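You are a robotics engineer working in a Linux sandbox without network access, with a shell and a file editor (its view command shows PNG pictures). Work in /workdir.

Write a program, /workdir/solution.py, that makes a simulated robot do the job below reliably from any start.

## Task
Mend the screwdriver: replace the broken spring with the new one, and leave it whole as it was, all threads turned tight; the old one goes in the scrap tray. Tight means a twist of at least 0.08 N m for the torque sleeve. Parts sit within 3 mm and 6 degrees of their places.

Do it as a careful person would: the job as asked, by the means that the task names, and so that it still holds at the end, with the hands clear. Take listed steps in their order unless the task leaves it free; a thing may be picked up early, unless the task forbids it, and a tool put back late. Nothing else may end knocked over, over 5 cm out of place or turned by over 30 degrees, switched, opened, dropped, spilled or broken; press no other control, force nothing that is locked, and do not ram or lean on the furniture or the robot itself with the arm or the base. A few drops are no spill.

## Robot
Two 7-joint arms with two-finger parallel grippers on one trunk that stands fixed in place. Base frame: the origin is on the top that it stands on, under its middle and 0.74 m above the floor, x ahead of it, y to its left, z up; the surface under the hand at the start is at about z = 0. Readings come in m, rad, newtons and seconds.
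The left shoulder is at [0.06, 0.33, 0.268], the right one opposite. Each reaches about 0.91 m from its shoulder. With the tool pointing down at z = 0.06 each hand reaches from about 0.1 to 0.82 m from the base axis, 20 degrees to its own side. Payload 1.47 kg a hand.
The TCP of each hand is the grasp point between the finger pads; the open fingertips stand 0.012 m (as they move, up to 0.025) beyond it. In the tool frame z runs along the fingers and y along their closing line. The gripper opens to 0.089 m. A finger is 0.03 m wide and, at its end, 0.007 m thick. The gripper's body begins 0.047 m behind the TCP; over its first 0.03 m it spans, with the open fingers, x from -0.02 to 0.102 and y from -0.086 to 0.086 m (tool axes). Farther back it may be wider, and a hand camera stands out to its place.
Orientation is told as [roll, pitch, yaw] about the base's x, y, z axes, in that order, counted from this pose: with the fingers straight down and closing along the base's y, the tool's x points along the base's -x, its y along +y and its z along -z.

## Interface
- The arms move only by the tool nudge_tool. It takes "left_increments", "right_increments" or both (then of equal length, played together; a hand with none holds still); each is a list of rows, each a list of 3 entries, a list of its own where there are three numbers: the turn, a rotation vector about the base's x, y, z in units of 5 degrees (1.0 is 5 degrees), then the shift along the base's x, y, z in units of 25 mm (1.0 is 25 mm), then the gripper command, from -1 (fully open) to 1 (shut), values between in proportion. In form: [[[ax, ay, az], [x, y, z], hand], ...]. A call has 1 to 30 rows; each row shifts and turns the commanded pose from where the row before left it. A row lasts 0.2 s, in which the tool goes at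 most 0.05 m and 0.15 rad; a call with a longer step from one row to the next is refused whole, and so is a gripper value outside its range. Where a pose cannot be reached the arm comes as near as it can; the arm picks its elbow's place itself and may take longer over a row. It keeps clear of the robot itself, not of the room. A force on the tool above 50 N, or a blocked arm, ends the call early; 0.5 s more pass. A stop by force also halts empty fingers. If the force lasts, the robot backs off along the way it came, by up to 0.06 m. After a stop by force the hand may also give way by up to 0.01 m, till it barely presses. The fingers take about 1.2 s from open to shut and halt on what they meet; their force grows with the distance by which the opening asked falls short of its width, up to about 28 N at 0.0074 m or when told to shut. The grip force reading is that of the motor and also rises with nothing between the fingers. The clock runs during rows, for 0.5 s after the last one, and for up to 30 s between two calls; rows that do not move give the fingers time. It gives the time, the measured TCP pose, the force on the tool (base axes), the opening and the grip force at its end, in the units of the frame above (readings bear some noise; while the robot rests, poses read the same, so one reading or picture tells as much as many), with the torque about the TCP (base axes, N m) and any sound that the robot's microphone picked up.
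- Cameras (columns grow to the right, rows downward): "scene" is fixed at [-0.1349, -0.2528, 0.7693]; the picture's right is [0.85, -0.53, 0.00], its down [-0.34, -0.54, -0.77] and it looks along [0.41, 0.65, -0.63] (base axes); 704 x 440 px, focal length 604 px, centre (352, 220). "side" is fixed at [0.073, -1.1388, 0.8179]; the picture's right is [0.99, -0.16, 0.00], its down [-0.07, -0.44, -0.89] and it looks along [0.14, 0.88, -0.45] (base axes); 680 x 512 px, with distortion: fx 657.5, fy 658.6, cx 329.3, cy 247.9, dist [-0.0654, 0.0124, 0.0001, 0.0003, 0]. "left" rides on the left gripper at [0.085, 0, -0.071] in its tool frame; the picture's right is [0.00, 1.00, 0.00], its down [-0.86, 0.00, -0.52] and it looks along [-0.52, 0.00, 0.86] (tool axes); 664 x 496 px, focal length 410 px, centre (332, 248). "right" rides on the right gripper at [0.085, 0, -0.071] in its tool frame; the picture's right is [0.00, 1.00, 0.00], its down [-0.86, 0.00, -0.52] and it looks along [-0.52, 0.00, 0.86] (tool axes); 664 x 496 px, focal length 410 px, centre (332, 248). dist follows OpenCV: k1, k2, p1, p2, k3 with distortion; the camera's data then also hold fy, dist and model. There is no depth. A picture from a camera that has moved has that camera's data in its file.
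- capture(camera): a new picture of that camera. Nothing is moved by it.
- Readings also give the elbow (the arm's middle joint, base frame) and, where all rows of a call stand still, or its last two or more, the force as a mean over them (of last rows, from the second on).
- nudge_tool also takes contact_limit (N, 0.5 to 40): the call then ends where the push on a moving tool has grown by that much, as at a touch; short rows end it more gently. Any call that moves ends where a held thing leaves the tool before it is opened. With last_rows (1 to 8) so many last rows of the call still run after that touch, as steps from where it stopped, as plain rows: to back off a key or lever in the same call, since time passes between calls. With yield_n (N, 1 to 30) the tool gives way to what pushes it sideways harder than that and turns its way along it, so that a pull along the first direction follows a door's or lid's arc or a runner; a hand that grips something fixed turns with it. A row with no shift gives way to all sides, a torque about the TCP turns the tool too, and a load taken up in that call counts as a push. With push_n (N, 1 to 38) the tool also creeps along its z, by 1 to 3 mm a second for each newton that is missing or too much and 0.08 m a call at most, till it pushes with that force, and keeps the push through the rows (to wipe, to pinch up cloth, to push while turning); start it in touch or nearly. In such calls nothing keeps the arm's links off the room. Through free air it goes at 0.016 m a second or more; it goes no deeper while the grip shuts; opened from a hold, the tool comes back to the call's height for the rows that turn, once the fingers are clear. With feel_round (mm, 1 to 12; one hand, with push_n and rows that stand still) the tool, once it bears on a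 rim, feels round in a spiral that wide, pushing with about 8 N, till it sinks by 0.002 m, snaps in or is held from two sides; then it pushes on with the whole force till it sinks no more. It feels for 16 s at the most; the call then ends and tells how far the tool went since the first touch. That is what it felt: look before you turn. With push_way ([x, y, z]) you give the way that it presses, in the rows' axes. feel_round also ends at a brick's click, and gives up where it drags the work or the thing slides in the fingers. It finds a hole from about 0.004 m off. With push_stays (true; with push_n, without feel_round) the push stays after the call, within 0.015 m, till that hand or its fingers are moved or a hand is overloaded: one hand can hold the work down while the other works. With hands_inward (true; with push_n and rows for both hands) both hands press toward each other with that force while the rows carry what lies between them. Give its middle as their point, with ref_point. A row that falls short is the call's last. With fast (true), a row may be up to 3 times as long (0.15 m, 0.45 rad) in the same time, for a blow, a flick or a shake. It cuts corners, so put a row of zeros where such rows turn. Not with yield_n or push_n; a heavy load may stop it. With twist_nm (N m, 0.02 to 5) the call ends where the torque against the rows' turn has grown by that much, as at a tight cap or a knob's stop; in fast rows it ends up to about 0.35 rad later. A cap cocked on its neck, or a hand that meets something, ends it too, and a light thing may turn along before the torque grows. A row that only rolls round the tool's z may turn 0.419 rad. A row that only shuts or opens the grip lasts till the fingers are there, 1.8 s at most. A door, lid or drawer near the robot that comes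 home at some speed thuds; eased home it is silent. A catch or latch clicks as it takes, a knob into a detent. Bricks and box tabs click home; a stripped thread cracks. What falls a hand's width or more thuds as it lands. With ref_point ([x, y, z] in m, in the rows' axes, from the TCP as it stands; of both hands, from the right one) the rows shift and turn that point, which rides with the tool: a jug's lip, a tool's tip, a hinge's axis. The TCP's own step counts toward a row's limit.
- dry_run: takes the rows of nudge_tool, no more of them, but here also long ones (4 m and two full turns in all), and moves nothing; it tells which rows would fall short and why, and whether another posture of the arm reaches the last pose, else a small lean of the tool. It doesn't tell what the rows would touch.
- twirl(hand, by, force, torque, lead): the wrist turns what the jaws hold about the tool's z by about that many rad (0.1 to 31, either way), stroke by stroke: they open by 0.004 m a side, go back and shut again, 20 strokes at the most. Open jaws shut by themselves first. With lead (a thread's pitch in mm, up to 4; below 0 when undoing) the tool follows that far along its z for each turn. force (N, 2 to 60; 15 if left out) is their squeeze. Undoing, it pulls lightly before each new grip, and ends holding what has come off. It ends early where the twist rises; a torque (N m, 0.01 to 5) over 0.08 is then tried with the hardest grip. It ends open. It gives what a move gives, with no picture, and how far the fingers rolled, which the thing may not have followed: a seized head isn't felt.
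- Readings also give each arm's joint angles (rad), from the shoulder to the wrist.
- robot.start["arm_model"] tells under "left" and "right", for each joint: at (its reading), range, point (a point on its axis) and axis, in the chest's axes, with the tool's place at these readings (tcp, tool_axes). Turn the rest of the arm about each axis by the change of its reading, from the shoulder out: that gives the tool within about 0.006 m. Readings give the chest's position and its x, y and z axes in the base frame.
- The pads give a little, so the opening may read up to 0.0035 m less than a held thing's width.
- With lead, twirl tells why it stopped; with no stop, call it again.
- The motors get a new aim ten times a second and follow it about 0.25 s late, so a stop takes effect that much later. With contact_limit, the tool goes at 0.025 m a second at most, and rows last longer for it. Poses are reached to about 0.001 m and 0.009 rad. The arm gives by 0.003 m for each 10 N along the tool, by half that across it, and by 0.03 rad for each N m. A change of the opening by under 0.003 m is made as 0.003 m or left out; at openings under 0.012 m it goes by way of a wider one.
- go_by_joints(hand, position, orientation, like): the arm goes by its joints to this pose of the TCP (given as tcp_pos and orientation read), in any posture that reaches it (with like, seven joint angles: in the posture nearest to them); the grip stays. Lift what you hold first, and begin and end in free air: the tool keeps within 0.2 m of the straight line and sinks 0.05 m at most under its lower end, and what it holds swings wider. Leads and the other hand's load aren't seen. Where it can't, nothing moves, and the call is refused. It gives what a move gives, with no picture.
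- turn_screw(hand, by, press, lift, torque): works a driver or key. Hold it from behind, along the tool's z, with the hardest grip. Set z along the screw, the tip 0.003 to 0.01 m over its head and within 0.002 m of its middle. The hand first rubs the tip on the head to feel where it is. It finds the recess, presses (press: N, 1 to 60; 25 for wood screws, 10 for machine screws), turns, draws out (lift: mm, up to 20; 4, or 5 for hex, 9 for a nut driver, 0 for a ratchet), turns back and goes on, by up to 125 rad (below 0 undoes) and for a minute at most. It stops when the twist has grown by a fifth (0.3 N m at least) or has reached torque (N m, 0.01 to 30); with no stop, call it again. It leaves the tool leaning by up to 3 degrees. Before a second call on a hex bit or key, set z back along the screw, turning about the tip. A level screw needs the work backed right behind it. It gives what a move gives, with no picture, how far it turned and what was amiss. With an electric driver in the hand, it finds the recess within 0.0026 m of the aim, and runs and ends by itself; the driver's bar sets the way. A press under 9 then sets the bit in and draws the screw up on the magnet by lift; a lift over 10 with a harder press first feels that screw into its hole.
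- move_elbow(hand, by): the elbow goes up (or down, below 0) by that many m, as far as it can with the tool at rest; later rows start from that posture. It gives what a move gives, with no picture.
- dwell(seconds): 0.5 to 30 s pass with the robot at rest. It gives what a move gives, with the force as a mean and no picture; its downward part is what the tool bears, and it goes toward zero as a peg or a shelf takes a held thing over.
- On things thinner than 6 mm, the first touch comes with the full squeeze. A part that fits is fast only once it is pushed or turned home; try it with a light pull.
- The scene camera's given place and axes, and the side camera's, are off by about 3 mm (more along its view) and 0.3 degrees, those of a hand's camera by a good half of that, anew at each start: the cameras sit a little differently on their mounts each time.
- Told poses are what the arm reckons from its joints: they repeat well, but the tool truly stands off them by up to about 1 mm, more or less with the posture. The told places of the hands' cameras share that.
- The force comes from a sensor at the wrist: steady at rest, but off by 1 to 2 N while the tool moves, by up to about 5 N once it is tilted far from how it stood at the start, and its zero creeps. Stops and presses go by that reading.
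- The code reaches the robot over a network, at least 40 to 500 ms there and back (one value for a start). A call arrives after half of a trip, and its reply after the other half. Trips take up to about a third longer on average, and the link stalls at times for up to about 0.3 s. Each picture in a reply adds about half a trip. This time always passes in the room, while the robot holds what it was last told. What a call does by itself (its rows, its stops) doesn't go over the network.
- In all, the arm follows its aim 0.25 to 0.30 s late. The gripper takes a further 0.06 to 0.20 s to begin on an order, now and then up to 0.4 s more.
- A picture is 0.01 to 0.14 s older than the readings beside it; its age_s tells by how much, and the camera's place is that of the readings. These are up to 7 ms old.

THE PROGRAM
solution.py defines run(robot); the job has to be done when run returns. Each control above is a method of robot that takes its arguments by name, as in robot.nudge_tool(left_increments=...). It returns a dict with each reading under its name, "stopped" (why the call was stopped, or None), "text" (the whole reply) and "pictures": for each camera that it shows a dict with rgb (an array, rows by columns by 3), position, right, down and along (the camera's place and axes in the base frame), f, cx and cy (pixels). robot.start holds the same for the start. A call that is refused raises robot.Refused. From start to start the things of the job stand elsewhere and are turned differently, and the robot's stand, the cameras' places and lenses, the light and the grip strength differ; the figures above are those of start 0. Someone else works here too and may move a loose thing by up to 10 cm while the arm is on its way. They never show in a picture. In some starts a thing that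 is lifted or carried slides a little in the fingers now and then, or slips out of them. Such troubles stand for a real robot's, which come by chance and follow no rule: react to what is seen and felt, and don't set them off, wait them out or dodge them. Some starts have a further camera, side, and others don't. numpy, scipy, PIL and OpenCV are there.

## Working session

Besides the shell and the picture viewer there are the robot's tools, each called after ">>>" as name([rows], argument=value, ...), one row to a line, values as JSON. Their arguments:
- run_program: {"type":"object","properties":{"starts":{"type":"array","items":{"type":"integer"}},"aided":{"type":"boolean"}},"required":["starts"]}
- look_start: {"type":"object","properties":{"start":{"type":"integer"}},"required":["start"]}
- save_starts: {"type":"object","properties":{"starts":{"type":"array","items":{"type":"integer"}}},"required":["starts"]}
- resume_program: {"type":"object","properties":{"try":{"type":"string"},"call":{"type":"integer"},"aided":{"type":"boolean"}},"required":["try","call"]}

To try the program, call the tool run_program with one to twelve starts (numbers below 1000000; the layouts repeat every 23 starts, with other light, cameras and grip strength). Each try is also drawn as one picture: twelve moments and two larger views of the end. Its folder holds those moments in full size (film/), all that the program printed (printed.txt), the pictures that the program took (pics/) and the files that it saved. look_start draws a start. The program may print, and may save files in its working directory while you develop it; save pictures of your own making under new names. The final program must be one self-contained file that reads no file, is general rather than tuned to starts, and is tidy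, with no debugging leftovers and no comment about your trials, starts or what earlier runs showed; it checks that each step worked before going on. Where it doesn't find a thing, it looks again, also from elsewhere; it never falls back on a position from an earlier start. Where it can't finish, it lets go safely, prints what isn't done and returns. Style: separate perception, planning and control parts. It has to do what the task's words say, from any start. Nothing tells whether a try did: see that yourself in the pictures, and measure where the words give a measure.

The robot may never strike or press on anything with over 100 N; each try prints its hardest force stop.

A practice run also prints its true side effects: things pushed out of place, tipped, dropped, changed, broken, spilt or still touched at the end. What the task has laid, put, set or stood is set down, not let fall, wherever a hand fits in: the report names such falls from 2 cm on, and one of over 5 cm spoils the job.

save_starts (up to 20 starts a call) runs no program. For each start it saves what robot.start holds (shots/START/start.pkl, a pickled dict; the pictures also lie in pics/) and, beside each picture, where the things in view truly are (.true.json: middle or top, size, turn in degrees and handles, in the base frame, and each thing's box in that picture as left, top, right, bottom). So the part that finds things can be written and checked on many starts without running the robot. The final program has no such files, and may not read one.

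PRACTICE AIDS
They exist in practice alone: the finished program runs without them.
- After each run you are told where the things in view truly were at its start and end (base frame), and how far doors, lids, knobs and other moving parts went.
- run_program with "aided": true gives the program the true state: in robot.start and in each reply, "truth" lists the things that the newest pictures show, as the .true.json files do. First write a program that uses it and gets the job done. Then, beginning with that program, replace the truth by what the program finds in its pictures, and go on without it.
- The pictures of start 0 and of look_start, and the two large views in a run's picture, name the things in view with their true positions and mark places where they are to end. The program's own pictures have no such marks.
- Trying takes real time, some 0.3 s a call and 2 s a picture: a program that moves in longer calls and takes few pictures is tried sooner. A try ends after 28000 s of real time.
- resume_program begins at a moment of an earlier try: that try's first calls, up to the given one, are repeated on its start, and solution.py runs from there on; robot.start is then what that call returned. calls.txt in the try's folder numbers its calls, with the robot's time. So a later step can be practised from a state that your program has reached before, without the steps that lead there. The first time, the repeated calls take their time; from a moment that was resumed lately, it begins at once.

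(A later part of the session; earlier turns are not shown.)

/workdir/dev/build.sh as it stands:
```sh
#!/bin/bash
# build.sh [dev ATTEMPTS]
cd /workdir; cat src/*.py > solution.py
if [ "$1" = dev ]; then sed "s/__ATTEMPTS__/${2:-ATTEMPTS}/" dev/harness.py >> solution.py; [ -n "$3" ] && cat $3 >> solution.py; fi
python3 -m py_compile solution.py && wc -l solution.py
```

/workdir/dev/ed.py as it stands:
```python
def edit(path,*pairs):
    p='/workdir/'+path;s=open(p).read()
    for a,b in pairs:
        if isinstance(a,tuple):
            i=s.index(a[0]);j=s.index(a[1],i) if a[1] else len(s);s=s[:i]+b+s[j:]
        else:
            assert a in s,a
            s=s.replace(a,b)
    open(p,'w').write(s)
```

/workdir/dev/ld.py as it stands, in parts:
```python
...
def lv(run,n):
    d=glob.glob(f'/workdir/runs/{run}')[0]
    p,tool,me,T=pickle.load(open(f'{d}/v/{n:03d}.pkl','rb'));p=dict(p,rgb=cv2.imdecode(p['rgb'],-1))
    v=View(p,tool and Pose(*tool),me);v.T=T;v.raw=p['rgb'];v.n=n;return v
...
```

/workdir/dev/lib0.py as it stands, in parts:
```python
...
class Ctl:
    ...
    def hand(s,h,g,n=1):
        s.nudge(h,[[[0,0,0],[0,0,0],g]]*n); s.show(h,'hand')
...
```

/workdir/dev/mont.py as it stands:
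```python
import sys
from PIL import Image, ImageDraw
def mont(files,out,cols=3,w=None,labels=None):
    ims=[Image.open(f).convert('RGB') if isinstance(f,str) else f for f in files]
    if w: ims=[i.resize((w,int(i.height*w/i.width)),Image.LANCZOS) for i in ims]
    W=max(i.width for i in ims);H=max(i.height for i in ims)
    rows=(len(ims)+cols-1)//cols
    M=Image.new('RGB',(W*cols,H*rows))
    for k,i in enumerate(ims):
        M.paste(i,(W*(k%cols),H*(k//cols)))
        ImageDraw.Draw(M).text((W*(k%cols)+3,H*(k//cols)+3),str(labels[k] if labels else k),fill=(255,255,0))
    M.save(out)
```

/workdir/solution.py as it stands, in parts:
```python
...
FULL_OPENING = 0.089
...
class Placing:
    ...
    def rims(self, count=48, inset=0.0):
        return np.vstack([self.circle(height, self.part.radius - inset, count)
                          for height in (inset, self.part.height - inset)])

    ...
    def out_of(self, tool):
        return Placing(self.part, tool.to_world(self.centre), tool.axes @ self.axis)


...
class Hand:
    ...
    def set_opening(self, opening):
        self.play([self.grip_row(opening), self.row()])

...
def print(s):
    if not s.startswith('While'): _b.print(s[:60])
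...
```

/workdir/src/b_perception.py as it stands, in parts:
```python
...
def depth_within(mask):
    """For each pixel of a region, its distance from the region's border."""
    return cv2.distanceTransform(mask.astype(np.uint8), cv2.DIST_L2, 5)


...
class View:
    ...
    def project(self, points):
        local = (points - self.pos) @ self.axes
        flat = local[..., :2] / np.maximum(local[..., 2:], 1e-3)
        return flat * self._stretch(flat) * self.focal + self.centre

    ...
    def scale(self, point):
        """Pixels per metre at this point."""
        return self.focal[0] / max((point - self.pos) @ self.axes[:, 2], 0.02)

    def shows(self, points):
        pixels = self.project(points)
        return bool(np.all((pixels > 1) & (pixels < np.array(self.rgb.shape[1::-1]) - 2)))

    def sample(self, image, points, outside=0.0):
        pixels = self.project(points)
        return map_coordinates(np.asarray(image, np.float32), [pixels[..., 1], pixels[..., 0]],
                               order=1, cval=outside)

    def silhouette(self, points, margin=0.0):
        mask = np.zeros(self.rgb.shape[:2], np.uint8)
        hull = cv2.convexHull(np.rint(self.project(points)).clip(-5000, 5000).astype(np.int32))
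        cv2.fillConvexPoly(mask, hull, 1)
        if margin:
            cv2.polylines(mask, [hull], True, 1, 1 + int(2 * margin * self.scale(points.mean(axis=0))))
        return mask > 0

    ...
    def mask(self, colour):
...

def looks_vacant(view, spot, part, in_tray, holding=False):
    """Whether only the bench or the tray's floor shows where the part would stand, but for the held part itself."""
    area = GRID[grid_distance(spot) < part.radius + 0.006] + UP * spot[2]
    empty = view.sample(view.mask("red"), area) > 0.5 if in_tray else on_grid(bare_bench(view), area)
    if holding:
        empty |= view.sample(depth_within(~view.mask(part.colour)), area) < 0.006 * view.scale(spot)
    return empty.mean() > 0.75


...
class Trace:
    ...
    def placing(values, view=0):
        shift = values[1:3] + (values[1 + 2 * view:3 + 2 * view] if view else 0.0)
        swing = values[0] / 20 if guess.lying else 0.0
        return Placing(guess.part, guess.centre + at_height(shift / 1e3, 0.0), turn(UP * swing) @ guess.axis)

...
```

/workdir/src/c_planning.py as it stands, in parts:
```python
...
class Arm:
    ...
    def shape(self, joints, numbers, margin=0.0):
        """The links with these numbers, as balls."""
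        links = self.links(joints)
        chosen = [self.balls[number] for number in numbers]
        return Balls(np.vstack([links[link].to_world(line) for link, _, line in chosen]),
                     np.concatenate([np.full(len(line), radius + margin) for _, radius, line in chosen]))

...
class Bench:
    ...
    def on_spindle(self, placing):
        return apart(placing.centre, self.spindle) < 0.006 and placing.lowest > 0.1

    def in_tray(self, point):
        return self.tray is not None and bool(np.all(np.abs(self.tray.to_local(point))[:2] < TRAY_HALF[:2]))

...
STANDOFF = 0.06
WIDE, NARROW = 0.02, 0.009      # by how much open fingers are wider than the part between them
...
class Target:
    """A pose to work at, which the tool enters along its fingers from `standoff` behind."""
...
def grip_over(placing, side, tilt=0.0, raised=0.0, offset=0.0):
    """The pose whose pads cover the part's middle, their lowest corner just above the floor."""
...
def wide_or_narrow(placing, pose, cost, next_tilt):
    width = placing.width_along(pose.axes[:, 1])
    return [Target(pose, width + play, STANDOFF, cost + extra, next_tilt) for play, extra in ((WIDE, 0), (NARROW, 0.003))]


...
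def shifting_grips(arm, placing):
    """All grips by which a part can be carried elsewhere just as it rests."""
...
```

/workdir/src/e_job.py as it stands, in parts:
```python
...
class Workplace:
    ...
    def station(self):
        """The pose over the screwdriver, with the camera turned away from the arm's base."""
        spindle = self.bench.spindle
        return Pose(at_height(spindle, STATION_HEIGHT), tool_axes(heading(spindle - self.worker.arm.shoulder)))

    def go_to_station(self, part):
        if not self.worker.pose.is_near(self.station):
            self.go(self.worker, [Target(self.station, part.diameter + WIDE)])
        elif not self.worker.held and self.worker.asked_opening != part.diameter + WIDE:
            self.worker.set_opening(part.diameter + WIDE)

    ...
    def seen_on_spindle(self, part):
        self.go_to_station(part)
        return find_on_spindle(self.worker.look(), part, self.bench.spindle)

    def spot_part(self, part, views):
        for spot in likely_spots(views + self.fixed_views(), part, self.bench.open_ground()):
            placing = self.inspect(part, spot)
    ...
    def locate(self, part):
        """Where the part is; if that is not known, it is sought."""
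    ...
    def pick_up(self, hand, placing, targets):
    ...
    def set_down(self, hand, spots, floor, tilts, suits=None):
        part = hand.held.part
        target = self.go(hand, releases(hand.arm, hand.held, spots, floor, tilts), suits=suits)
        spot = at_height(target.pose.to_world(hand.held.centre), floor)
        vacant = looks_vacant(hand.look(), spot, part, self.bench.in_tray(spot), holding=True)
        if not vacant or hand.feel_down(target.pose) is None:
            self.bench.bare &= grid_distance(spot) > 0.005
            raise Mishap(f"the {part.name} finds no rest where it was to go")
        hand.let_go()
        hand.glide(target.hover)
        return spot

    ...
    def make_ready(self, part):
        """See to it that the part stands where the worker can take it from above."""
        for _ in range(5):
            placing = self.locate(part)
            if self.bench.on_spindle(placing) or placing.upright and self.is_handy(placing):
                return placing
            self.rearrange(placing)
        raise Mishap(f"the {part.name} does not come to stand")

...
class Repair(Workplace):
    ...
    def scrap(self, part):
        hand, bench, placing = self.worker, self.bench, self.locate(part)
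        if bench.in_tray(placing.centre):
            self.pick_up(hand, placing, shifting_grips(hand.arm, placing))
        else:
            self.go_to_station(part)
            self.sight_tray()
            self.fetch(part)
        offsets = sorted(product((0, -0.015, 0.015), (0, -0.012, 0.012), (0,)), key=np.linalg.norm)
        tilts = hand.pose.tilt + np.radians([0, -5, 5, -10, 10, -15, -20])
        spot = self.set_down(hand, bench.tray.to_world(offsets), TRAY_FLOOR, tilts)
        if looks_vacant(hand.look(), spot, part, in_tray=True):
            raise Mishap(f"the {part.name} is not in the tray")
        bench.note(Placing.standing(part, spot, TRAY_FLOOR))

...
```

```bash
cd /workdir && dev/lg 016_start27 284 293 200; echo; dev/lg 016_start35 358 380 190
```

```text
[284 512.7] l 19 (209.6,255.6,272.4) s-.53 t0.00 F [.2,.2,-.7] Mz .01 g .0357 q [.8,-1.2,-.2,2.7,-.2,1.6,.2] 
[285 516.4] l 12 (198.9,309.8,272.3) s-.15 t0.00 F [.22,.08,-.25] Mz .0 g .0 q [.6,-1.3,-.2,2.7,-.2,1.7,.4] 
[286 518.1] l 2 (198.9,309.8,272.3) s-.15 t0.00 F [.21,.08,-.25] Mz .0 g .0451 q [.6,-1.3,-.2,2.7,-.2,1.7,.4] 
[286 518.1] !! MISHAP in travel the torque sleeve slipped out of the fingers
[286 518.1] >> tidy_hands []
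[286 518.1] >> fit [torque sleeve]
[286 518.1] >> fetch [torque sleeve]
[287 519.6] l 2 (198.9,309.8,272.3) s-.15 t0.00 F [.2,.08,-.26] Mz .0 g .0565 q [.6,-1.3,-.2,2.7,-.2,1.7,.4] 
[288 519.6] capture left [(new sp,[.199,.311,.174],0),(thrust,[.2,.309,.189],0),(torque,[.199,.305,.197],23),(broken,[.177,.468,.014],0)]
[288 519.6] confirm_part -> torque sleeve None doubt [.65]
[288 519.6] confirm_part -> torque sleeve (191.4,312.6,186.5) doubt [.6] err (-7.6,7.6,-10.5)
[288 519.6] confirm_part -> torque sleeve (193.9,311.7,192.5) doubt [.59] err (-5.1,6.7,-4.5)
[288 519.6] confirm_part -> torque sleeve (196.4,310.8,198.5) doubt [.57] err (-2.6,5.8,1.5)
[289 522.8] l 9 (199.1,309.3,232.2) s-.15 t0.00 F [-.2,-.2,-.2] Mz .01 g .0565 q [.6,-1.4,-.2,2.9,-.2,1.7,.4] STOP touch
[289 522.8] !! MISHAP in grip the fingers met something beside the torque sleeve
[289 522.8] >> tidy_hands []
[290 525.2] l 8 (198.8,309.4,272.2) s-.15 t0.00 F [.3,.1,-.3] Mz .0 g .0565 q [.6,-1.3,-.2,2.7,-.2,1.7,.4] 
[290 525.2] >> fit [torque sleeve]
[290 525.2] >> fetch [torque sleeve]
[291 525.2] capture left [(new sp,[.199,.312,.174],0),(thrust,[.2,.309,.189],0),(torque,[.199,.305,.197],23),(broken,[.177,.468,.014],0)]
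[291 525.2] confirm_part -> torque sleeve None doubt [.64]
[291 525.2] confirm_part -> torque sleeve (192.3,312.6,186.5) doubt [.64] err (-6.7,7.6,-10.5)
[291 525.2] confirm_part -> torque sleeve (194.7,311.7,192.5) doubt [.61] err (-4.3,6.7,-4.5)
[291 525.2] confirm_part -> torque sleeve (197.1,310.7,198.5) doubt [.55] err (-1.9,5.7,1.5)
[292 528.4] l 9 (199.1,309.1,231.3) s-.14 t0.00 F [.1,.1,.0] Mz .0 g .0565 q [.6,-1.4,-.2,2.9,-.2,1.7,.4] STOP touch
[292 528.4] !! MISHAP in grip the fingers met something beside the torque sleeve
[292 528.4] >> tidy_hands []
[293 530.9] l 9 (198.9,309.2,272.1) s-.14 t-.01 F [.2,.2,-.3] Mz .0 g .0565 q [.6,-1.3,-.2,2.7,-.2,1.7,.4] 
[293 530.9] >> fit [torque sleeve]
[293 530.9] >> fetch [torque sleeve]

[359 676.8] l 9 (165.2,76.4,84.0) s-1.74 t-.44 F [.3,1.4,-.8] Mz .0 g .056 q [1.0,-.1,.3,2.6,-.2,1.1,-.3] 
[359 676.8] travel -> polar [.25,-1.12,.03,-.62,-.44]
[360 676.8] capture left [(new sp,[.199,.359,.174],0),(thrust,[.199,.359,.189],0),(torque,[.173,.113,.018],90),(broken,[.178,.521,.014],0)]
[360 676.8] confirm_part -> torque sleeve (170.8,107.8,18.2) ax[-.18,-.98,.0] doubt [.56] err (-2.2,-5.2,.2)
[361 679.5] l 8 (166.9,89.0,47.9) s-1.74 t-.43 F [.1,1.4,-.9] Mz -.01 g .056 q [1.0,-.0,.3,2.6,-.2,.9,-.3] 
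[362 681.2] l 5 (169.4,98.0,30.6) s-1.74 t-.43 F [.4,1.2,-1.1] Mz .01 g .056 q [1.0,.0,.3,2.7,-.3,.9,-.3] 
[363 683.0] l 2 (169.1,97.1,30.3) s-1.74 t-.44 F [.1,1.23,-.85] Mz -.01 g .0349 q [1.0,.0,.3,2.7,-.3,.9,-.3] 
[363 683.0] grip -> torque sleeve (-4.7,.0,15.6) ax[.9,.0,-.43]
[364 684.3] l 3 (165.4,75.7,84.3) s-1.74 t-.44 F [.2,1.1,-1.3] Mz -.01 g .0349 q [1.0,-.1,.3,2.6,-.2,1.1,-.3] 
[364 684.3] >> set_down [left]
[366 690.4] l 19 (170.1,130.0,82.0) s-2.60 t0.82 F [.0,.3,-1.1] Mz .02 g .0349 q [1.5,-.4,-1.2,2.9,.4,.9,-2.4] 
[366 690.4] travel -> polar [.23,-1.26,.04,-1.34,.82]
[367 690.4] capture left [(new sp,[.199,.359,.174],0),(thrust,[.199,.359,.189],0),(torque,[.163,.126,.064],18),(broken,[.178,.521,.014],0)]
[367 690.4] looks_vacant -> False
[367 690.4] !! MISHAP in set_down the torque sleeve finds no rest where it was to go
[367 690.4] >> tidy_hands []
[367 690.4] >> set_down [left]
[369 693.3] l 4 (220.3,168.5,82.0) s-2.32 t0.83 F [.3,.3,-.8] Mz .0 g .0349 q [1.3,-.5,-1.2,2.9,.3,.9,-2.4] 
[369 693.3] travel -> polar [.23,-.98,.04,-1.34,.82]
[370 693.3] capture left [(new sp,[.199,.359,.174],0),(thrust,[.199,.359,.189],0),(torque,[.214,.162,.064],17),(broken,[.178,.521,.014],0)]
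[370 693.3] looks_vacant -> False
[370 693.3] !! MISHAP in set_down the torque sleeve finds no rest where it was to go
[370 693.3] >> tidy_hands []
[370 693.3] >> set_down [left]
[372 700.6] l 25 (168.7,88.5,81.2) s-2.08 t0.82 F [-.1,.6,-.9] Mz .02 g .0349 q [1.5,-.7,-1.1,3.1,.5,.4,-2.0] 
[372 700.6] travel -> polar [.29,-1.27,.04,-.81,.83]
[373 700.6] capture left [(new sp,[.199,.359,.174],0),(thrust,[.199,.359,.189],0),(torque,[.164,.082,.063],18),(broken,[.178,.521,.014],0)]
[373 700.6] looks_vacant -> False
[373 700.6] !! MISHAP in set_down the torque sleeve finds no rest where it was to go
[373 700.6] >> tidy_hands []
[373 700.6] >> set_down [left]
[375 707.6] l 24 (229.8,114.1,81.8) s-2.11 t0.82 F [.1,.4,-1.0] Mz .01 g .0349 q [1.5,-.5,-1.2,2.9,.6,.7,-2.2] 
[375 707.6] travel -> polar [.29,-1.04,.04,-1.07,.82]
[376 707.6] capture left [(new sp,[.199,.359,.174],0),(thrust,[.199,.359,.189],0),(torque,[.226,.107,.063],17),(broken,[.178,.521,.014],0)]
[376 707.6] looks_vacant -> True
[377 710.9] l 11 (207.7,76.9,51.1) s-2.11 t0.82 F [.3,.2,-1.1] Mz -.02 g .0349 q [1.9,-.5,-1.4,2.9,.8,.5,-2.4] 
[378 712.6] l 8 (207.6,76.2,45.2) s-2.11 t0.82 F [.1,.2,-.1] Mz .02 g .0349 q [2.0,-.5,-1.5,2.9,.8,.4,-2.4] STOP touch
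[378 712.6] feel_down -> (4.2)
[379 714.4] l 2 (207.6,76.8,45.2) s-2.11 t0.82 F [.1,.41,-.5] Mz .02 g .0452 q [2.0,-.5,-1.5,2.9,.8,.4,-2.4] 
[380 715.7] l 3 (229.5,115.3,81.8) s-2.11 t0.82 F [-.1,.4,-.8] Mz .02 g .0452 q [1.4,-.5,-1.2,2.9,.6,.7,-2.2] 
```

```bash
cd /workdir && cat dev/ld.py; ls runs/016_start27/v | tail -5; ls runs/016_start35/v | tail -22
```

```text
import sys,pickle,json,time,glob,os
sys.path.insert(0,'/workdir/dev')
os.makedirs('/workdir/tmp',exist_ok=True)
open('/workdir/tmp/sol.py','w').write(''.join(open(f).read() for f in sorted(glob.glob('/workdir/src/*.py'))))
sys.path.insert(0,'/workdir/tmp')
from sol import *
import sol
from mont import mont,Image
np.set_printoptions(precision=3,suppress=True,linewidth=160)
def shot(s):
    st=pickle.load(open(f'/workdir/shots/{s}/start.pkl','rb'));T={}
    for f in glob.glob(f'/workdir/shots/{s}/pics/*.true.json'): T.update({t['name']:t for t in json.load(open(f))['things']})
    return st,T
def true_bench(s):
    st,T=shot(s);arms={n:Arm(st,n) for n in('left','right')}
    b=Bench([a.shoulder for a in arms.values()])
    b.holder=Pose(at_height(T['torque sleeve']['centre'],0),np.eye(3))
    b.tray=Pose(b.holder.pos+[-.02,.16,0],turn(UP*np.pi/2))
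    L=T.get('clutch leaflet',{'centre':[.5,.38,0],'yaw':-95});R=turn(UP*np.radians(L['yaw']+90));b.leaflet=Pose(at_height(L['centre'],0)-R[:,0]*.0965,R)
    cells=GRID.reshape(-1,3)
    bare=np.all([x.distance(cells+UP*.002)>.008 for x in b.furniture()],0).reshape(GRID.shape[:2])
    dy=b.holder.pos[1]-.31
    x,y=GRID[...,0],GRID[...,1]
    bare&=(x>-.05)&(y<.58+dy)&(y>-.2)&(x<.6)&~((x>.25)&(y<-.02+dy))&~((x<.22)&(y<-.08+dy))&(grid_distance(b.tray.pos)>.06)
    l=b.leaflet.to_local(GRID); bare&=~((l[...,0]>0)&(abs(l[...,1])<.22))
    b.bare=bare;b.parts[NEW_SPRING]=Placing(NEW_SPRING,np.array(T['new spring']['centre']))
    return st,arms,b
PARTS={p.name:p for p in(SLEEVE,RING,OLD_SPRING,NEW_SPRING)}
def lv(run,n):
    d=glob.glob(f'/workdir/runs/{run}')[0]
    p,tool,me,T=pickle.load(open(f'{d}/v/{n:03d}.pkl','rb'));p=dict(p,rgb=cv2.imdecode(p['rgb'],-1))
    v=View(p,tool and Pose(*tool),me);v.T=T;v.raw=p['rgb'];v.n=n;return v
def crop(v,c,half=.025,out=240,mask=None,placing=None):
    u=v.project(np.array(c,float));k=out/2/(half*v.scale(np.array(c,float)))
    M=np.array([[k,0,out/2-k*u[0]],[0,k,out/2-k*u[1]]]);im=cv2.warpAffine(v.raw,M,(out,out),flags=cv2.INTER_CUBIC)
    if mask is not None:
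        m=cv2.warpAffine(mask.astype(np.uint8),M,(out,out),flags=cv2.INTER_NEAREST);cv2.drawContours(im,cv2.findContours(m,cv2.RETR_LIST,1)[0],-1,(255,255,255),1)
    if placing is not None: cv2.polylines(im,[cv2.convexHull(np.rint((v.project(placing.rims())-u)*k+out/2).astype(np.int32))],True,(0,255,0),1)
    return Image.fromarray(im)
288.pkl
291.pkl
294.pkl
297.pkl
300.pkl
336.pkl
339.pkl
342.pkl
343.pkl
344.pkl
348.pkl
351.pkl
354.pkl
357.pkl
360.pkl
367.pkl
370.pkl
373.pkl
376.pkl
381.pkl
384.pkl
387.pkl
391.pkl
394.pkl
401.pkl
410.pkl
445.pkl
```

```bash
cd /workdir/dev && cat > t20.py <<'E'
from ld import *
ims=[]
for r,n in(('016_start27',288),('016_start35',367),('016_start35',376),('016_start35',381)):
    v=lv(r,n); ims.append(Image.fromarray(v.raw))
mont(ims,'/workdir/tmp/m.png',2)
E
python3 t20.py
```

```text
(no output)
```

View /workdir/tmp/m.png

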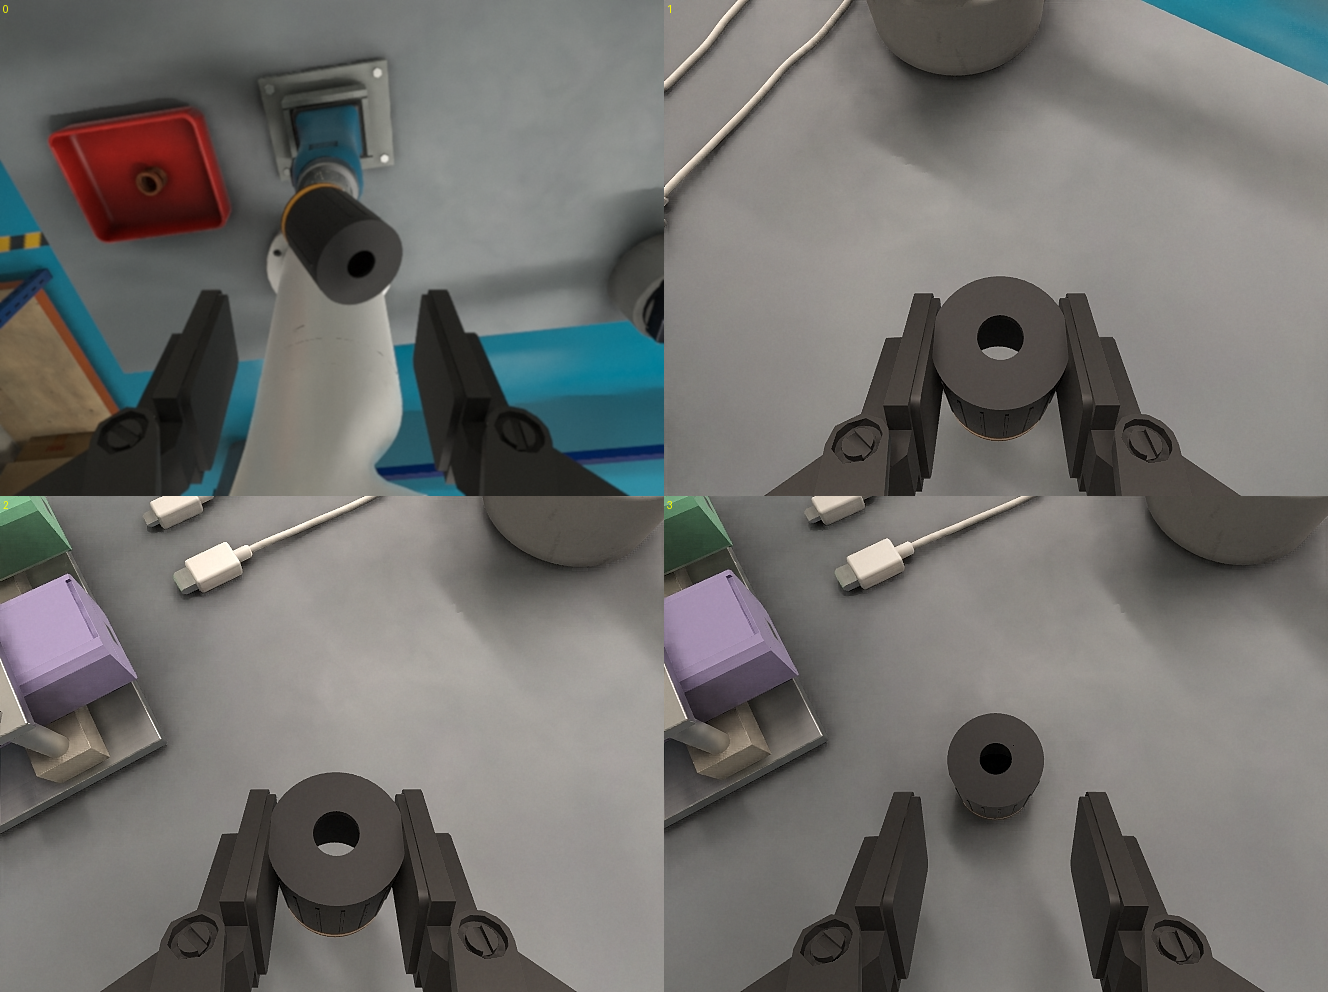

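```bash
cd /workdir/dev && cat > e30.py <<'E'
from ed import edit
edit('src/b_perception.py',
('''def looks_vacant(view, spot, part, in_tray, holding=False):''','''def looks_vacant(view, spot, part, in_tray, held=None):'''),
('''    if holding:
        empty |= view.sample(depth_within(~view.mask(part.colour)), area) < 0.006 * view.scale(spot)
''','''    if held:
        hidden = view.mask(part.colour) | view.silhouette(held.out_of(view.tool).rims())
        empty |= view.sample(depth_within(~hidden), area) < 0.006 * view.scale(spot)
'''))
edit('src/e_job.py',
('self.bench.in_tray(spot), holding=True)','self.bench.in_tray(spot), hand.held)'),
('''        self.go_to_station(part)
        pose = grip_over(placing, self.station.side)
''','''        self.go_to_station(part)
        if not self.bench.on_seat(placing):     # it may lean to one side
            hand.set_opening(FULL_OPENING)
        pose = grip_over(placing, self.station.side)
'''),
('''        placing = self.locate(part)
        if not self.bench.on_spindle(placing) or placing.lowest > part.seat + 0.003:
''','''        if not self.bench.on_seat(self.locate(part)):
'''),
('''        if bench.in_tray(placing.centre):
            self.pick_up(hand, placing, shifting_grips(hand.arm, placing))
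''','''        if bench.in_tray(placing.centre):       # it fell there: set it down anew, if the fingers fit round it
            try:
                self.pick_up(hand, placing, shifting_grips(hand.arm, placing))
            except NoWay:
                return
'''))
edit('src/c_planning.py',
('''    def in_tray(self, point):''','''    def on_seat(self, placing):
        return self.on_spindle(placing) and placing.lowest < placing.part.seat + 0.003

    def in_tray(self, point):'''))
E
python3 e30.py; cd .. && bash dev/build.sh && cat > dev/tidy.py <<'E'
import ast,re,collections
src=open('/workdir/solution.py').read();t=ast.parse(src)
words=collections.Counter(re.findall(r'[A-Za-z_]\w*',re.sub(r'#.*|"""[\s\S]*?"""','',src)))
names=set()
for n in ast.walk(t):
    if isinstance(n,(ast.FunctionDef,ast.ClassDef)): names.add(n.name)
    if isinstance(n,ast.Name) and isinstance(n.ctx,ast.Store): names.add(n.id)
    if isinstance(n,ast.Attribute) and isinstance(n.ctx,ast.Store): names.add(n.attr)
    if isinstance(n,ast.alias): names.add(n.asname or n.name)
print('once:',[n for n in names if words[n]<2])
for f in ast.walk(t):
    if isinstance(f,ast.FunctionDef):
        st={n.id for n in ast.walk(f) if isinstance(n,ast.Name) and isinstance(n.ctx,ast.Store)}|{a.arg for a in f.args.args}
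        ld={n.id for n in ast.walk(f) if isinstance(n,ast.Name) and isinstance(n.ctx,ast.Load)}
        u=st-ld-{'_','self'}
        if u: print('unused in',f.name,u)
import builtins
alln=names|{a.arg for a in ast.walk(t) if isinstance(a,ast.arg)}|set(dir(builtins))|{h.name for h in ast.walk(t) if isinstance(h,ast.ExceptHandler)}
print('undefined:',{n.id for n in ast.walk(t) if isinstance(n,ast.Name)}-alln)
L=src.split('\n')
print('long:',[(i+1,len(l)) for i,l in enumerate(L) if len(l)>120]);print('trailing:',[i+1 for i,l in enumerate(L) if l!=l.rstrip()])
print('blank runs:',[src[:m.start()].count('\n')+1 for m in re.finditer(r'\n{4,}',src)])
E
python3 dev/tidy.py; grep -n -B3 '^# ====' solution.py | grep -v '====' | head -60
```

```text
1771 solution.py
once: ['__bool__', 'shows', 'run']
undefined: set()
long: [(952, 122)]
trailing: []
blank runs: [634]
20-from scipy.spatial.distance import cdist
21-from scipy.spatial.transform import Rotation
22-
24-# Geometry
--
110-    return np.sqrt(0.0547 ** 2 - (opening / 2 - 0.0095) ** 2) - 0.0297
111-
112-
114-# The things of the job
--
203-        return Placing(self.part, tool.to_world(self.centre), tool.axes @ self.axis)
204-
205-
207-# Perception
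--
635-
636-
637-
639-# Planning
--
1124-        yield from (route for _, route in sorted(tight, key=lambda entry: -entry[0]))
1125-
1126-
1128-# Control
--
1295-        return loose
1296-
1297-
1299-# The job
```

```bash
cd /workdir/dev && cat > e31.py <<'E'
from ed import edit
edit('src/b_perception.py',
('''    def shows(self, points):
        pixels = self.project(points)
        return bool(np.all((pixels > 1) & (pixels < np.array(self.rgb.shape[1::-1]) - 2)))

''',''))
edit('src/c_planning.py',
('''    return [Target(pose, width + play, STANDOFF, cost + extra, next_tilt) for play, extra in ((WIDE, 0), (NARROW, 0.003))]
''','''    return [Target(pose, width + WIDE, STANDOFF, cost, next_tilt),
            Target(pose, width + NARROW, STANDOFF, cost + 0.003, next_tilt)]
'''))
s=open('/workdir/src/b_perception.py').read().rstrip('\n')+'\n\n'
open('/workdir/src/b_perception.py','w').write(s)
E
python3 e31.py; cd .. && bash dev/build.sh && python3 dev/tidy.py; cp solution.py tmp/v1.py
```

```text
1767 solution.py
once: ['__bool__', 'run']
undefined: set()
long: []
trailing: []
blank runs: []
```

>>> run_program(starts=[115,116,117,118,119,120,121,122,123,124,125,126])

```text
start 115: the program ran to its end; ended at 609 s after 266 calls; force stops 0; side effects: none; picture: runs/017_start115/film.png
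truly, at the start (base frame, m): new spring middle [0.177, 0.221, 0.01], turned 125.0 degrees; torque sleeve middle [0.2, 0.31, 0.174], turned -90.0 degrees; scrap tray top [0.18, 0.47, 0.004], turned -90.0 degrees; clutch leaflet middle [0.445, 0.241, 0.133], turned -74.0 degrees; purple and green fan jig middle [0.349, -0.113, 0.031], turned -90.0 degrees
truly, at the end (base frame, m): new spring middle [0.199, 0.311, 0.174], turned -173.0 degrees; torque sleeve middle [0.2, 0.31, 0.174], turned -116.0 degrees; broken spring middle [0.178, 0.469, 0.014], turned -44.0 degrees; scrap tray top [0.18, 0.47, 0.004], turned -90.0 degrees; purple and green fan jig middle [0.349, -0.113, 0.031], turned -90.0 degrees; ageing supply middle [0.33, -0.335, 0.038], turned -90.0 degrees; channel chart middle [0.541, -0.335, 0.133], turned -90.0 degrees; narrow white plug middle [0.201, -0.157, 0.005], turned -90.0 degrees; wide red plug middle [0.202, -0.244, 0.005], turned -90.0 degrees; wide white plug middle [0.202, -0.109, 0.005], turned -90.0 degrees
The screwdriver is mended.

start 116: the program ran to its end; ended at 550 s after 267 calls; force stops 0; side effects: none; picture: runs/017_start116/film.png
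truly, at the start (base frame, m): new spring middle [0.053, 0.18, 0.01], turned -43.0 degrees; torque sleeve middle [0.2, 0.31, 0.174], turned -90.0 degrees; scrap tray top [0.18, 0.47, 0.004], turned -90.0 degrees; purple and green fan jig middle [0.349, -0.113, 0.031], turned -90.0 degrees; clutch leaflet middle [0.44, 0.293, 0.133], turned -94.0 degrees; cordless screwdriver middle [0.2, 0.31, 0.114], turned -90.0 degrees
truly, at the end (base frame, m): new spring middle [0.199, 0.311, 0.174], turned 6.0 degrees; torque sleeve middle [0.2, 0.31, 0.174], turned -109.0 degrees; broken spring middle [0.178, 0.47, 0.014], turned -45.0 degrees; scrap tray top [0.18, 0.47, 0.004], turned -90.0 degrees; purple and green fan jig middle [0.349, -0.113, 0.031], turned -90.0 degrees; ageing supply middle [0.33, -0.335, 0.038], turned -90.0 degrees; channel chart middle [0.541, -0.335, 0.133], turned -90.0 degrees; narrow white plug middle [0.201, -0.157, 0.005], turned -90.0 degrees; wide red plug middle [0.202, -0.244, 0.005], turned -90.0 degrees; wide white plug middle [0.202, -0.109, 0.005], turned -90.0 degrees
The screwdriver is mended.

start 117: the program ran to its end; ended at 659 s after 316 calls; force stops 0; side effects: none; picture: runs/017_start117/film.png
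truly, at the start (base frame, m): new spring middle [0.13, 0.249, 0.01], turned -85.0 degrees; torque sleeve middle [0.2, 0.31, 0.174], turned -90.0 degrees; scrap tray top [0.18, 0.47, 0.004], turned -90.0 degrees; clutch leaflet middle [0.442, 0.226, 0.133], turned -80.0 degrees; purple and green fan jig middle [0.349, -0.113, 0.031], turned -90.0 degrees; wide white plug middle [0.202, -0.109, 0.005], turned -90.0 degrees; cordless screwdriver middle [0.2, 0.31, 0.114], turned -90.0 degrees; narrow white plug middle [0.201, -0.157, 0.005], turned -90.0 degrees
truly, at the end (base frame, m): new spring middle [0.2, 0.309, 0.174], turned 8.0 degrees; torque sleeve middle [0.2, 0.31, 0.174], turned -25.0 degrees; broken spring middle [0.178, 0.469, 0.014], turned -42.0 degrees; scrap tray top [0.18, 0.47, 0.004], turned -90.0 degrees; purple and green fan jig middle [0.349, -0.113, 0.031], turned -90.0 degrees; ageing supply middle [0.33, -0.335, 0.038], turned -90.0 degrees; channel chart middle [0.541, -0.335, 0.133], turned -90.0 degrees; narrow white plug middle [0.201, -0.157, 0.005], turned -90.0 degrees; wide red plug middle [0.202, -0.244, 0.005], turned -90.0 degrees; wide white plug middle [0.202, -0.109, 0.005], turned -90.0 degrees
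While trying to take off the thrust ring: the thrust ring slipped out of the fingers.
The screwdriver is mended.

start 118: the program ran to its end; ended at 465 s after 254 calls; force stops 0; side effects: none; picture: runs/017_start118/film.png
truly, at the start (base frame, m): new spring middle [0.291, 0.384, 0.01], turned -106.0 degrees; torque sleeve middle [0.2, 0.31, 0.174], turned -90.0 degrees; scrap tray top [0.18, 0.47, 0.004], turned -90.0 degrees; clutch leaflet middle [0.456, 0.215, 0.133], turned -79.0 degrees; purple and green fan jig middle [0.349, -0.113, 0.031], turned -90.0 degrees
truly, at the end (base frame, m): new spring middle [0.199, 0.31, 0.174], turned 65.0 degrees; torque sleeve middle [0.2, 0.31, 0.174], turned -25.0 degrees; broken spring middle [0.178, 0.472, 0.014], turned -42.0 degrees; scrap tray top [0.18, 0.47, 0.004], turned -90.0 degrees; purple and green fan jig middle [0.349, -0.113, 0.031], turned -90.0 degrees; ageing supply middle [0.33, -0.335, 0.038], turned -90.0 degrees; channel chart middle [0.541, -0.335, 0.133], turned -90.0 degrees; narrow white plug middle [0.201, -0.156, 0.005], turned -90.0 degrees; wide red plug middle [0.202, -0.243, 0.005], turned -90.0 degrees; wide white plug middle [0.202, -0.109, 0.005], turned -90.0 degrees
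The screwdriver is mended.

start 119: the program ran to its end; ended at 626 s after 285 calls; force stops 0; side effects: none; picture: runs/017_start119/film.png
truly, at the start (base frame, m): new spring middle [0.272, 0.147, 0.01], turned -5.0 degrees; torque sleeve middle [0.2, 0.31, 0.174], turned -90.0 degrees; scrap tray top [0.18, 0.47, 0.004], turned -90.0 degrees; purple and green fan jig middle [0.349, -0.113, 0.031], turned -90.0 degrees
truly, at the end (base frame, m): new spring middle [0.201, 0.311, 0.174], turned 25.0 degrees; thrust ring middle [0.2, 0.31, 0.189], turned -87.0 degrees; torque sleeve middle [0.2, 0.31, 0.174], turned -27.0 degrees; broken spring middle [0.18, 0.471, 0.014], turned -47.0 degrees; scrap tray top [0.18, 0.47, 0.004], turned -90.0 degrees; purple and green fan jig middle [0.349, -0.113, 0.031], turned -90.0 degrees; ageing supply middle [0.33, -0.335, 0.038], turned -90.0 degrees; channel chart middle [0.541, -0.335, 0.133], turned -90.0 degrees; narrow white plug middle [0.201, -0.157, 0.005], turned -90.0 degrees; wide red plug middle [0.202, -0.244, 0.005], turned -90.0 degrees; wide white plug middle [0.202, -0.109, 0.005], turned -90.0 degrees
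While trying to fit the thrust ring: the thrust ring is not in the fingers.
The screwdriver is mended.

start 120: the program ran to its end; ended at 520 s after 272 calls; force stops 0; side effects: none; picture: runs/017_start120/film.png
truly, at the start (base frame, m): new spring middle [0.082, 0.112, 0.01], turned 32.0 degrees; torque sleeve middle [0.2, 0.31, 0.174], turned -90.0 degrees; scrap tray top [0.18, 0.47, 0.004], turned -90.0 degrees; clutch leaflet middle [0.394, 0.323, 0.133], turned -98.0 degrees; purple and green fan jig middle [0.349, -0.113, 0.031], turned -90.0 degrees; cordless screwdriver middle [0.2, 0.31, 0.114], turned -90.0 degrees; wide white plug middle [0.202, -0.109, 0.005], turned -90.0 degrees
truly, at the end (base frame, m): new spring middle [0.2, 0.31, 0.174], turned 21.0 degrees; torque sleeve middle [0.2, 0.31, 0.174], turned -102.0 degrees; broken spring middle [0.176, 0.468, 0.014], turned -45.0 degrees; scrap tray top [0.18, 0.47, 0.004], turned -90.0 degrees; purple and green fan jig middle [0.349, -0.113, 0.031], turned -90.0 degrees; ageing supply middle [0.33, -0.335, 0.038], turned -90.0 degrees; channel chart middle [0.541, -0.335, 0.133], turned -90.0 degrees; narrow white plug middle [0.201, -0.156, 0.005], turned -90.0 degrees; wide red plug middle [0.202, -0.243, 0.005], turned -90.0 degrees; wide white plug middle [0.202, -0.109, 0.005], turned -90.0 degrees
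The screwdriver is mended.

start 121: the program ran to its end; ended at 611 s after 275 calls; force stops 0; side effects: none; picture: runs/017_start121/film.png
truly, at the start (base frame, m): new spring middle [0.158, 0.249, 0.01], turned 8.0 degrees; torque sleeve middle [0.2, 0.31, 0.174], turned -90.0 degrees; scrap tray top [0.18, 0.47, 0.004], turned -90.0 degrees; clutch leaflet middle [0.452, 0.214, 0.133], turned -86.0 degrees; purple and green fan jig middle [0.349, -0.113, 0.031], turned -90.0 degrees; scrap tray middle [0.18, 0.47, 0.015], turned -90.0 degrees
truly, at the end (base frame, m): new spring middle [0.199, 0.311, 0.174], turned -142.0 degrees; torque sleeve middle [0.2, 0.31, 0.174], turned -88.0 degrees; broken spring middle [0.178, 0.467, 0.014], turned -43.0 degrees; scrap tray top [0.18, 0.47, 0.004], turned -90.0 degrees; purple and green fan jig middle [0.349, -0.113, 0.031], turned -90.0 degrees; ageing supply middle [0.33, -0.335, 0.038], turned -90.0 degrees; channel chart middle [0.541, -0.335, 0.133], turned -90.0 degrees; narrow white plug middle [0.201, -0.157, 0.005], turned -90.0 degrees; wide red plug middle [0.202, -0.244, 0.005], turned -90.0 degrees; wide white plug middle [0.202, -0.109, 0.005], turned -90.0 degrees
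The screwdriver is mended.

start 122: the program ran to its end; ended at 491 s after 282 calls; force stops 0; side effects: none; picture: runs/017_start122/film.png
truly, at the start (base frame, m): new spring middle [0.195, 0.153, 0.01], turned 42.0 degrees; torque sleeve middle [0.2, 0.31, 0.174], turned -90.0 degrees; scrap tray top [0.18, 0.47, 0.004], turned -90.0 degrees; clutch leaflet middle [0.459, 0.207, 0.133], turned -84.0 degrees; purple and green fan jig middle [0.349, -0.113, 0.031], turned -90.0 degrees
truly, at the end (base frame, m): new spring middle [0.201, 0.31, 0.174], turned 91.0 degrees; torque sleeve middle [0.2, 0.31, 0.174], turned -26.0 degrees; broken spring middle [0.178, 0.471, 0.014], turned -41.0 degrees; scrap tray top [0.18, 0.47, 0.004], turned -90.0 degrees; purple and green fan jig middle [0.349, -0.113, 0.031], turned -90.0 degrees; ageing supply middle [0.33, -0.335, 0.038], turned -90.0 degrees; channel chart middle [0.541, -0.335, 0.133], turned -90.0 degrees; narrow white plug middle [0.201, -0.157, 0.005], turned -90.0 degrees; wide red plug middle [0.202, -0.244, 0.005], turned -90.0 degrees; wide white plug middle [0.202, -0.109, 0.005], turned -90.0 degrees
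The screwdriver is mended.

start 123: the program ran to its end; ended at 602 s after 305 calls; force stops 0; side effects: none; picture: runs/017_start123/film.png
truly, at the start (base frame, m): new spring middle [0.054, 0.215, 0.01], turned -34.0 degrees; torque sleeve middle [0.2, 0.31, 0.174], turned -90.0 degrees; scrap tray top [0.18, 0.47, 0.004], turned -90.0 degrees; purple and green fan jig middle [0.349, -0.113, 0.031], turned -90.0 degrees; wide white plug middle [0.202, -0.109, 0.005], turned -90.0 degrees; narrow white plug middle [0.201, -0.157, 0.005], turned -90.0 degrees; clutch leaflet middle [0.504, 0.349, 0.133], turned -94.0 degrees; cordless screwdriver middle [0.2, 0.31, 0.114], turned -90.0 degrees
truly, at the end (base frame, m): new spring middle [0.201, 0.31, 0.174], turned 126.0 degrees; torque sleeve middle [0.2, 0.31, 0.174], turned 80.0 degrees; broken spring middle [0.179, 0.47, 0.014], turned -45.0 degrees; scrap tray top [0.18, 0.47, 0.004], turned -90.0 degrees; purple and green fan jig middle [0.349, -0.113, 0.031], turned -90.0 degrees; ageing supply middle [0.33, -0.335, 0.038], turned -90.0 degrees; channel chart middle [0.541, -0.335, 0.133], turned -90.0 degrees; narrow white plug middle [0.201, -0.157, 0.005], turned -90.0 degrees; wide red plug middle [0.202, -0.244, 0.005], turned -90.0 degrees; wide white plug middle [0.202, -0.109, 0.005], turned -90.0 degrees
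While trying to fit the thrust ring: the thrust ring is not in the fingers.
The screwdriver is mended.

start 124: the program ran to its end; ended at 592 s after 299 calls; force stops 0; side effects: none; picture: runs/017_start124/film.png
truly, at the start (base frame, m): new spring middle [0.07, 0.092, 0.01], turned 10.0 degrees; torque sleeve middle [0.2, 0.31, 0.174], turned -90.0 degrees; scrap tray top [0.18, 0.47, 0.004], turned -90.0 degrees; clutch leaflet middle [0.38, 0.337, 0.133], turned -96.0 degrees; cordless screwdriver middle [0.2, 0.31, 0.114], turned -90.0 degrees; purple and green fan jig middle [0.349, -0.113, 0.031], turned -90.0 degrees; wide white plug middle [0.202, -0.109, 0.005], turned -90.0 degrees; scrap tray middle [0.18, 0.47, 0.015], turned -90.0 degrees; narrow white plug middle [0.201, -0.157, 0.005], turned -90.0 degrees
truly, at the end (base frame, m): new spring middle [0.199, 0.31, 0.174], turned -14.0 degrees; torque sleeve middle [0.2, 0.31, 0.174], turned -121.0 degrees; broken spring middle [0.179, 0.469, 0.014], turned -47.0 degrees; scrap tray top [0.18, 0.47, 0.004], turned -90.0 degrees; purple and green fan jig middle [0.349, -0.113, 0.031], turned -90.0 degrees; ageing supply middle [0.33, -0.335, 0.038], turned -90.0 degrees; channel chart middle [0.541, -0.335, 0.133], turned -90.0 degrees; narrow white plug middle [0.201, -0.157, 0.005], turned -90.0 degrees; wide red plug middle [0.202, -0.244, 0.005], turned -90.0 degrees; wide white plug middle [0.202, -0.109, 0.005], turned -90.0 degrees
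The screwdriver is mended.

start 125: the program ran to its end; ended at 613 s after 322 calls; force stops 0; side effects: none; picture: runs/017_start125/film.png
truly, at the start (base frame, m): new spring middle [0.239, 0.262, 0.01], turned 84.0 degrees; torque sleeve middle [0.2, 0.36, 0.174], turned -90.0 degrees; scrap tray top [0.18, 0.52, 0.004], turned -90.0 degrees; purple and green fan jig middle [0.349, -0.063, 0.031], turned -90.0 degrees; clutch leaflet middle [0.4, 0.27, 0.133], turned -96.0 degrees; channel chart middle [0.541, -0.285, 0.133], turned -90.0 degrees; wide white plug middle [0.202, -0.059, 0.005], turned -90.0 degrees
truly, at the end (base frame, m): new spring middle [0.199, 0.359, 0.174], turned 147.0 degrees; thrust ring middle [0.2, 0.36, 0.189], turned -90.0 degrees; torque sleeve middle [0.2, 0.36, 0.174], turned -95.0 degrees; broken spring middle [0.179, 0.521, 0.014], turned -60.0 degrees; scrap tray top [0.18, 0.52, 0.004], turned -90.0 degrees; ageing supply middle [0.33, -0.285, 0.038], turned -90.0 degrees; channel chart middle [0.541, -0.285, 0.133], turned -90.0 degrees; purple and green fan jig middle [0.349, -0.063, 0.031], turned -90.0 degrees; scrap tray middle [0.18, 0.52, 0.015], turned -90.0 degrees; wide red plug middle [0.202, -0.194, 0.005], turned -90.0 degrees; narrow white plug middle [0.201, -0.107, 0.005], turned -90.0 degrees
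While trying to fit the thrust ring: the thrust ring is not in the fingers.
The screwdriver is mended.

start 126: the program ran to its end; ended at 564 s after 273 calls; force stops 0; side effects: none; picture: runs/017_start126/film.png
truly, at the start (base frame, m): new spring middle [0.164, 0.23, 0.01], turned -17.0 degrees; torque sleeve middle [0.2, 0.31, 0.174], turned -90.0 degrees; scrap tray top [0.18, 0.47, 0.004], turned -90.0 degrees; clutch leaflet middle [0.397, 0.201, 0.133], turned -93.0 degrees; purple and green fan jig middle [0.349, -0.113, 0.031], turned -90.0 degrees; channel chart middle [0.541, -0.335, 0.133], turned -90.0 degrees
truly, at the end (base frame, m): new spring middle [0.199, 0.311, 0.174], turned 78.0 degrees; torque sleeve middle [0.2, 0.31, 0.174], turned -67.0 degrees; broken spring middle [0.178, 0.469, 0.014], turned -48.0 degrees; scrap tray top [0.18, 0.47, 0.004], turned -90.0 degrees; purple and green fan jig middle [0.349, -0.113, 0.031], turned -90.0 degrees; ageing supply middle [0.33, -0.335, 0.038], turned -90.0 degrees; channel chart middle [0.541, -0.335, 0.133], turned -90.0 degrees; narrow white plug middle [0.201, -0.157, 0.005], turned -90.0 degrees; wide red plug middle [0.202, -0.244, 0.005], turned -90.0 degrees; wide white plug middle [0.202, -0.109, 0.005], turned -90.0 degrees
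The screwdriver is mended.
```

```bash
cd /workdir && ls runs/017_start119 runs/017_start119/pics | head -80 | tr '\n' ' '; echo; sed -n 150,200p runs/017_start119/calls.txt | cut -c1-110; ls runs/017_start123/pics | tr '\n' ' '; echo; ls runs/017_start125/pics | grep png | tr '\n' ' '
```

```text
runs/017_start119: calls.txt film film.png pics printed.txt solution.py  runs/017_start119/pics: 000_left.json 000_left.png 000_right.json 000_right.png 000_scene.json 000_scene.png 000_side.json 000_side.png 009_left.json 009_left.png 013_left.json 013_left.png 016_left.json 016_left.png 020_left.json 020_left.png 024_left.json 024_left.png 027_left.json 027_left.png 029_left.json 029_left.png 033_scene.json 033_scene.png 034_side.json 034_side.png 038_left.json 038_left.png 042_left.json 042_left.png 125_left.json 125_left.png 134_left.json 134_left.png 141_left.json 141_left.png 144_left.json 144_left.png 149_left.json 149_left.png 157_left.json 157_left.png 163_left.json 163_left.png 167_left.json 167_left.png 171_left.json 171_left.png 172_left.json 172_left.png 180_left.json 180_left.png 187_left.json 187_left.png 190_left.json 190_left.png 198_left.json 198_left.png 208_left.json 208_left.png 211_left.json 211_left.png 220_left.json 220_left.png 223_left.json 223_left.png 227_left.json 227_left.png 230_left.json 230_left.png 231_scene.json 
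150 344.2 s nudge_tool
151 344.6 s capture
152 345.9 s dry_run
153 351.0 s nudge_tool
154 351.4 s capture
155 354.4 s nudge_tool
156 356.1 s nudge_tool
157 358.1 s nudge_tool
158 359.7 s nudge_tool
159 360.5 s dry_run
160 365.2 s nudge_tool
161 365.6 s capture
162 367.0 s nudge_tool
163 369.0 s nudge_tool
164 370.7 s nudge_tool
165 373.1 s nudge_tool
166 375.6 s nudge_tool
167 377.1 s nudge_tool
168 378.9 s nudge_tool
169 381.1 s nudge_tool
170 381.5 s capture
171 382.7 s dry_run
172 389.0 s nudge_tool
173 389.4 s capture
174 392.4 s nudge_tool
175 394.2 s nudge_tool
176 396.1 s nudge_tool
177 398.1 s nudge_tool
178 401.7 s nudge_tool
179 402.5 s dry_run
180 409.1 s nudge_tool
181 409.5 s capture
182 410.6 s dry_run
183 414.5 s nudge_tool
184 414.9 s capture
185 415.9 s dry_run
186 419.1 s nudge_tool
187 419.5 s capture
188 420.5 s dry_run
189 423.5 s nudge_tool
190 423.9 s capture
191 424.7 s capture
192 425.3 s capture
193 426.5 s dry_run
194 431.0 s nudge_tool
195 431.5 s capture
196 432.6 s dry_run
197 436.2 s nudge_tool
198 436.6 s capture
199 438.2 s dry_run
200 441.9 s nudge_tool
000_left.json 000_left.png 000_right.json 000_right.png 000_scene.json 000_scene.png 000_side.json 000_side.png 009_left.json 009_left.png 012_left.json 012_left.png 016_left.json 016_left.png 020_left.json 020_left.png 024_left.json 024_left.png 026_left.json 026_left.png 028_left.json 028_left.png 032_scene.json 032_scene.png 033_side.json 033_side.png 037_left.json 037_left.png 041_left.json 041_left.png 047_left.json 047_left.png 056_left.json 056_left.png 062_left.json 062_left.png 068_left.json 068_left.png 152_left.json 152_left.png 160_left.json 160_left.png 167_left.json 167_left.png 170_left.json 170_left.png 174_left.json 174_left.png 182_left.json 182_left.png 188_left.json 188_left.png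 191_left.json 191_left.png 196_left.json 196_left.png 197_left.json 197_left.png 204_left.json 204_left.png 211_left.json 211_left.png 214_left.json 214_left.png 222_left.json 222_left.png 232_left.json 232_left.png 235_left.json 235_left.png 244_left.json 244_left.png 247_left.json 247_left.png 250_left.json 250_left.png 253_left.json 253_left.png 254_scene.json 254_scene.png 255_side.json 255_side.png 258_left.json 258_left.png 261_left.json 261_left.png 264_left.json 264_left.png 272_left.json 272_left.png 281_left.json 281_left.png 284_left.json 284_left.png 292_left.json 292_left.png 301_left.json 301_left.png 344_left.json 344_left.png 
000_left.png 000_right.png 000_scene.png 000_side.png 009_left.png 012_left.png 016_left.png 020_left.png 024_left.png 026_left.png 028_left.png 032_scene.png 033_side.png 036_left.png 040_left.png 044_left.png 053_left.png 061_left.png 064_left.png 145_left.png 153_left.png 160_left.png 163_left.png 168_left.png 176_left.png 182_left.png 185_left.png 190_left.png 191_left.png 199_left.png 205_left.png 210_left.png 217_left.png 227_left.png 230_left.png 239_left.png 242_left.png 246_left.png 249_left.png 250_scene.png 251_side.png 254_left.png 257_left.png 260_left.png 268_left.png 274_left.png 277_left.png 281_left.png 288_left.png 298_left.png 301_left.png 308_left.png 328_left.png 366_left.png 
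```

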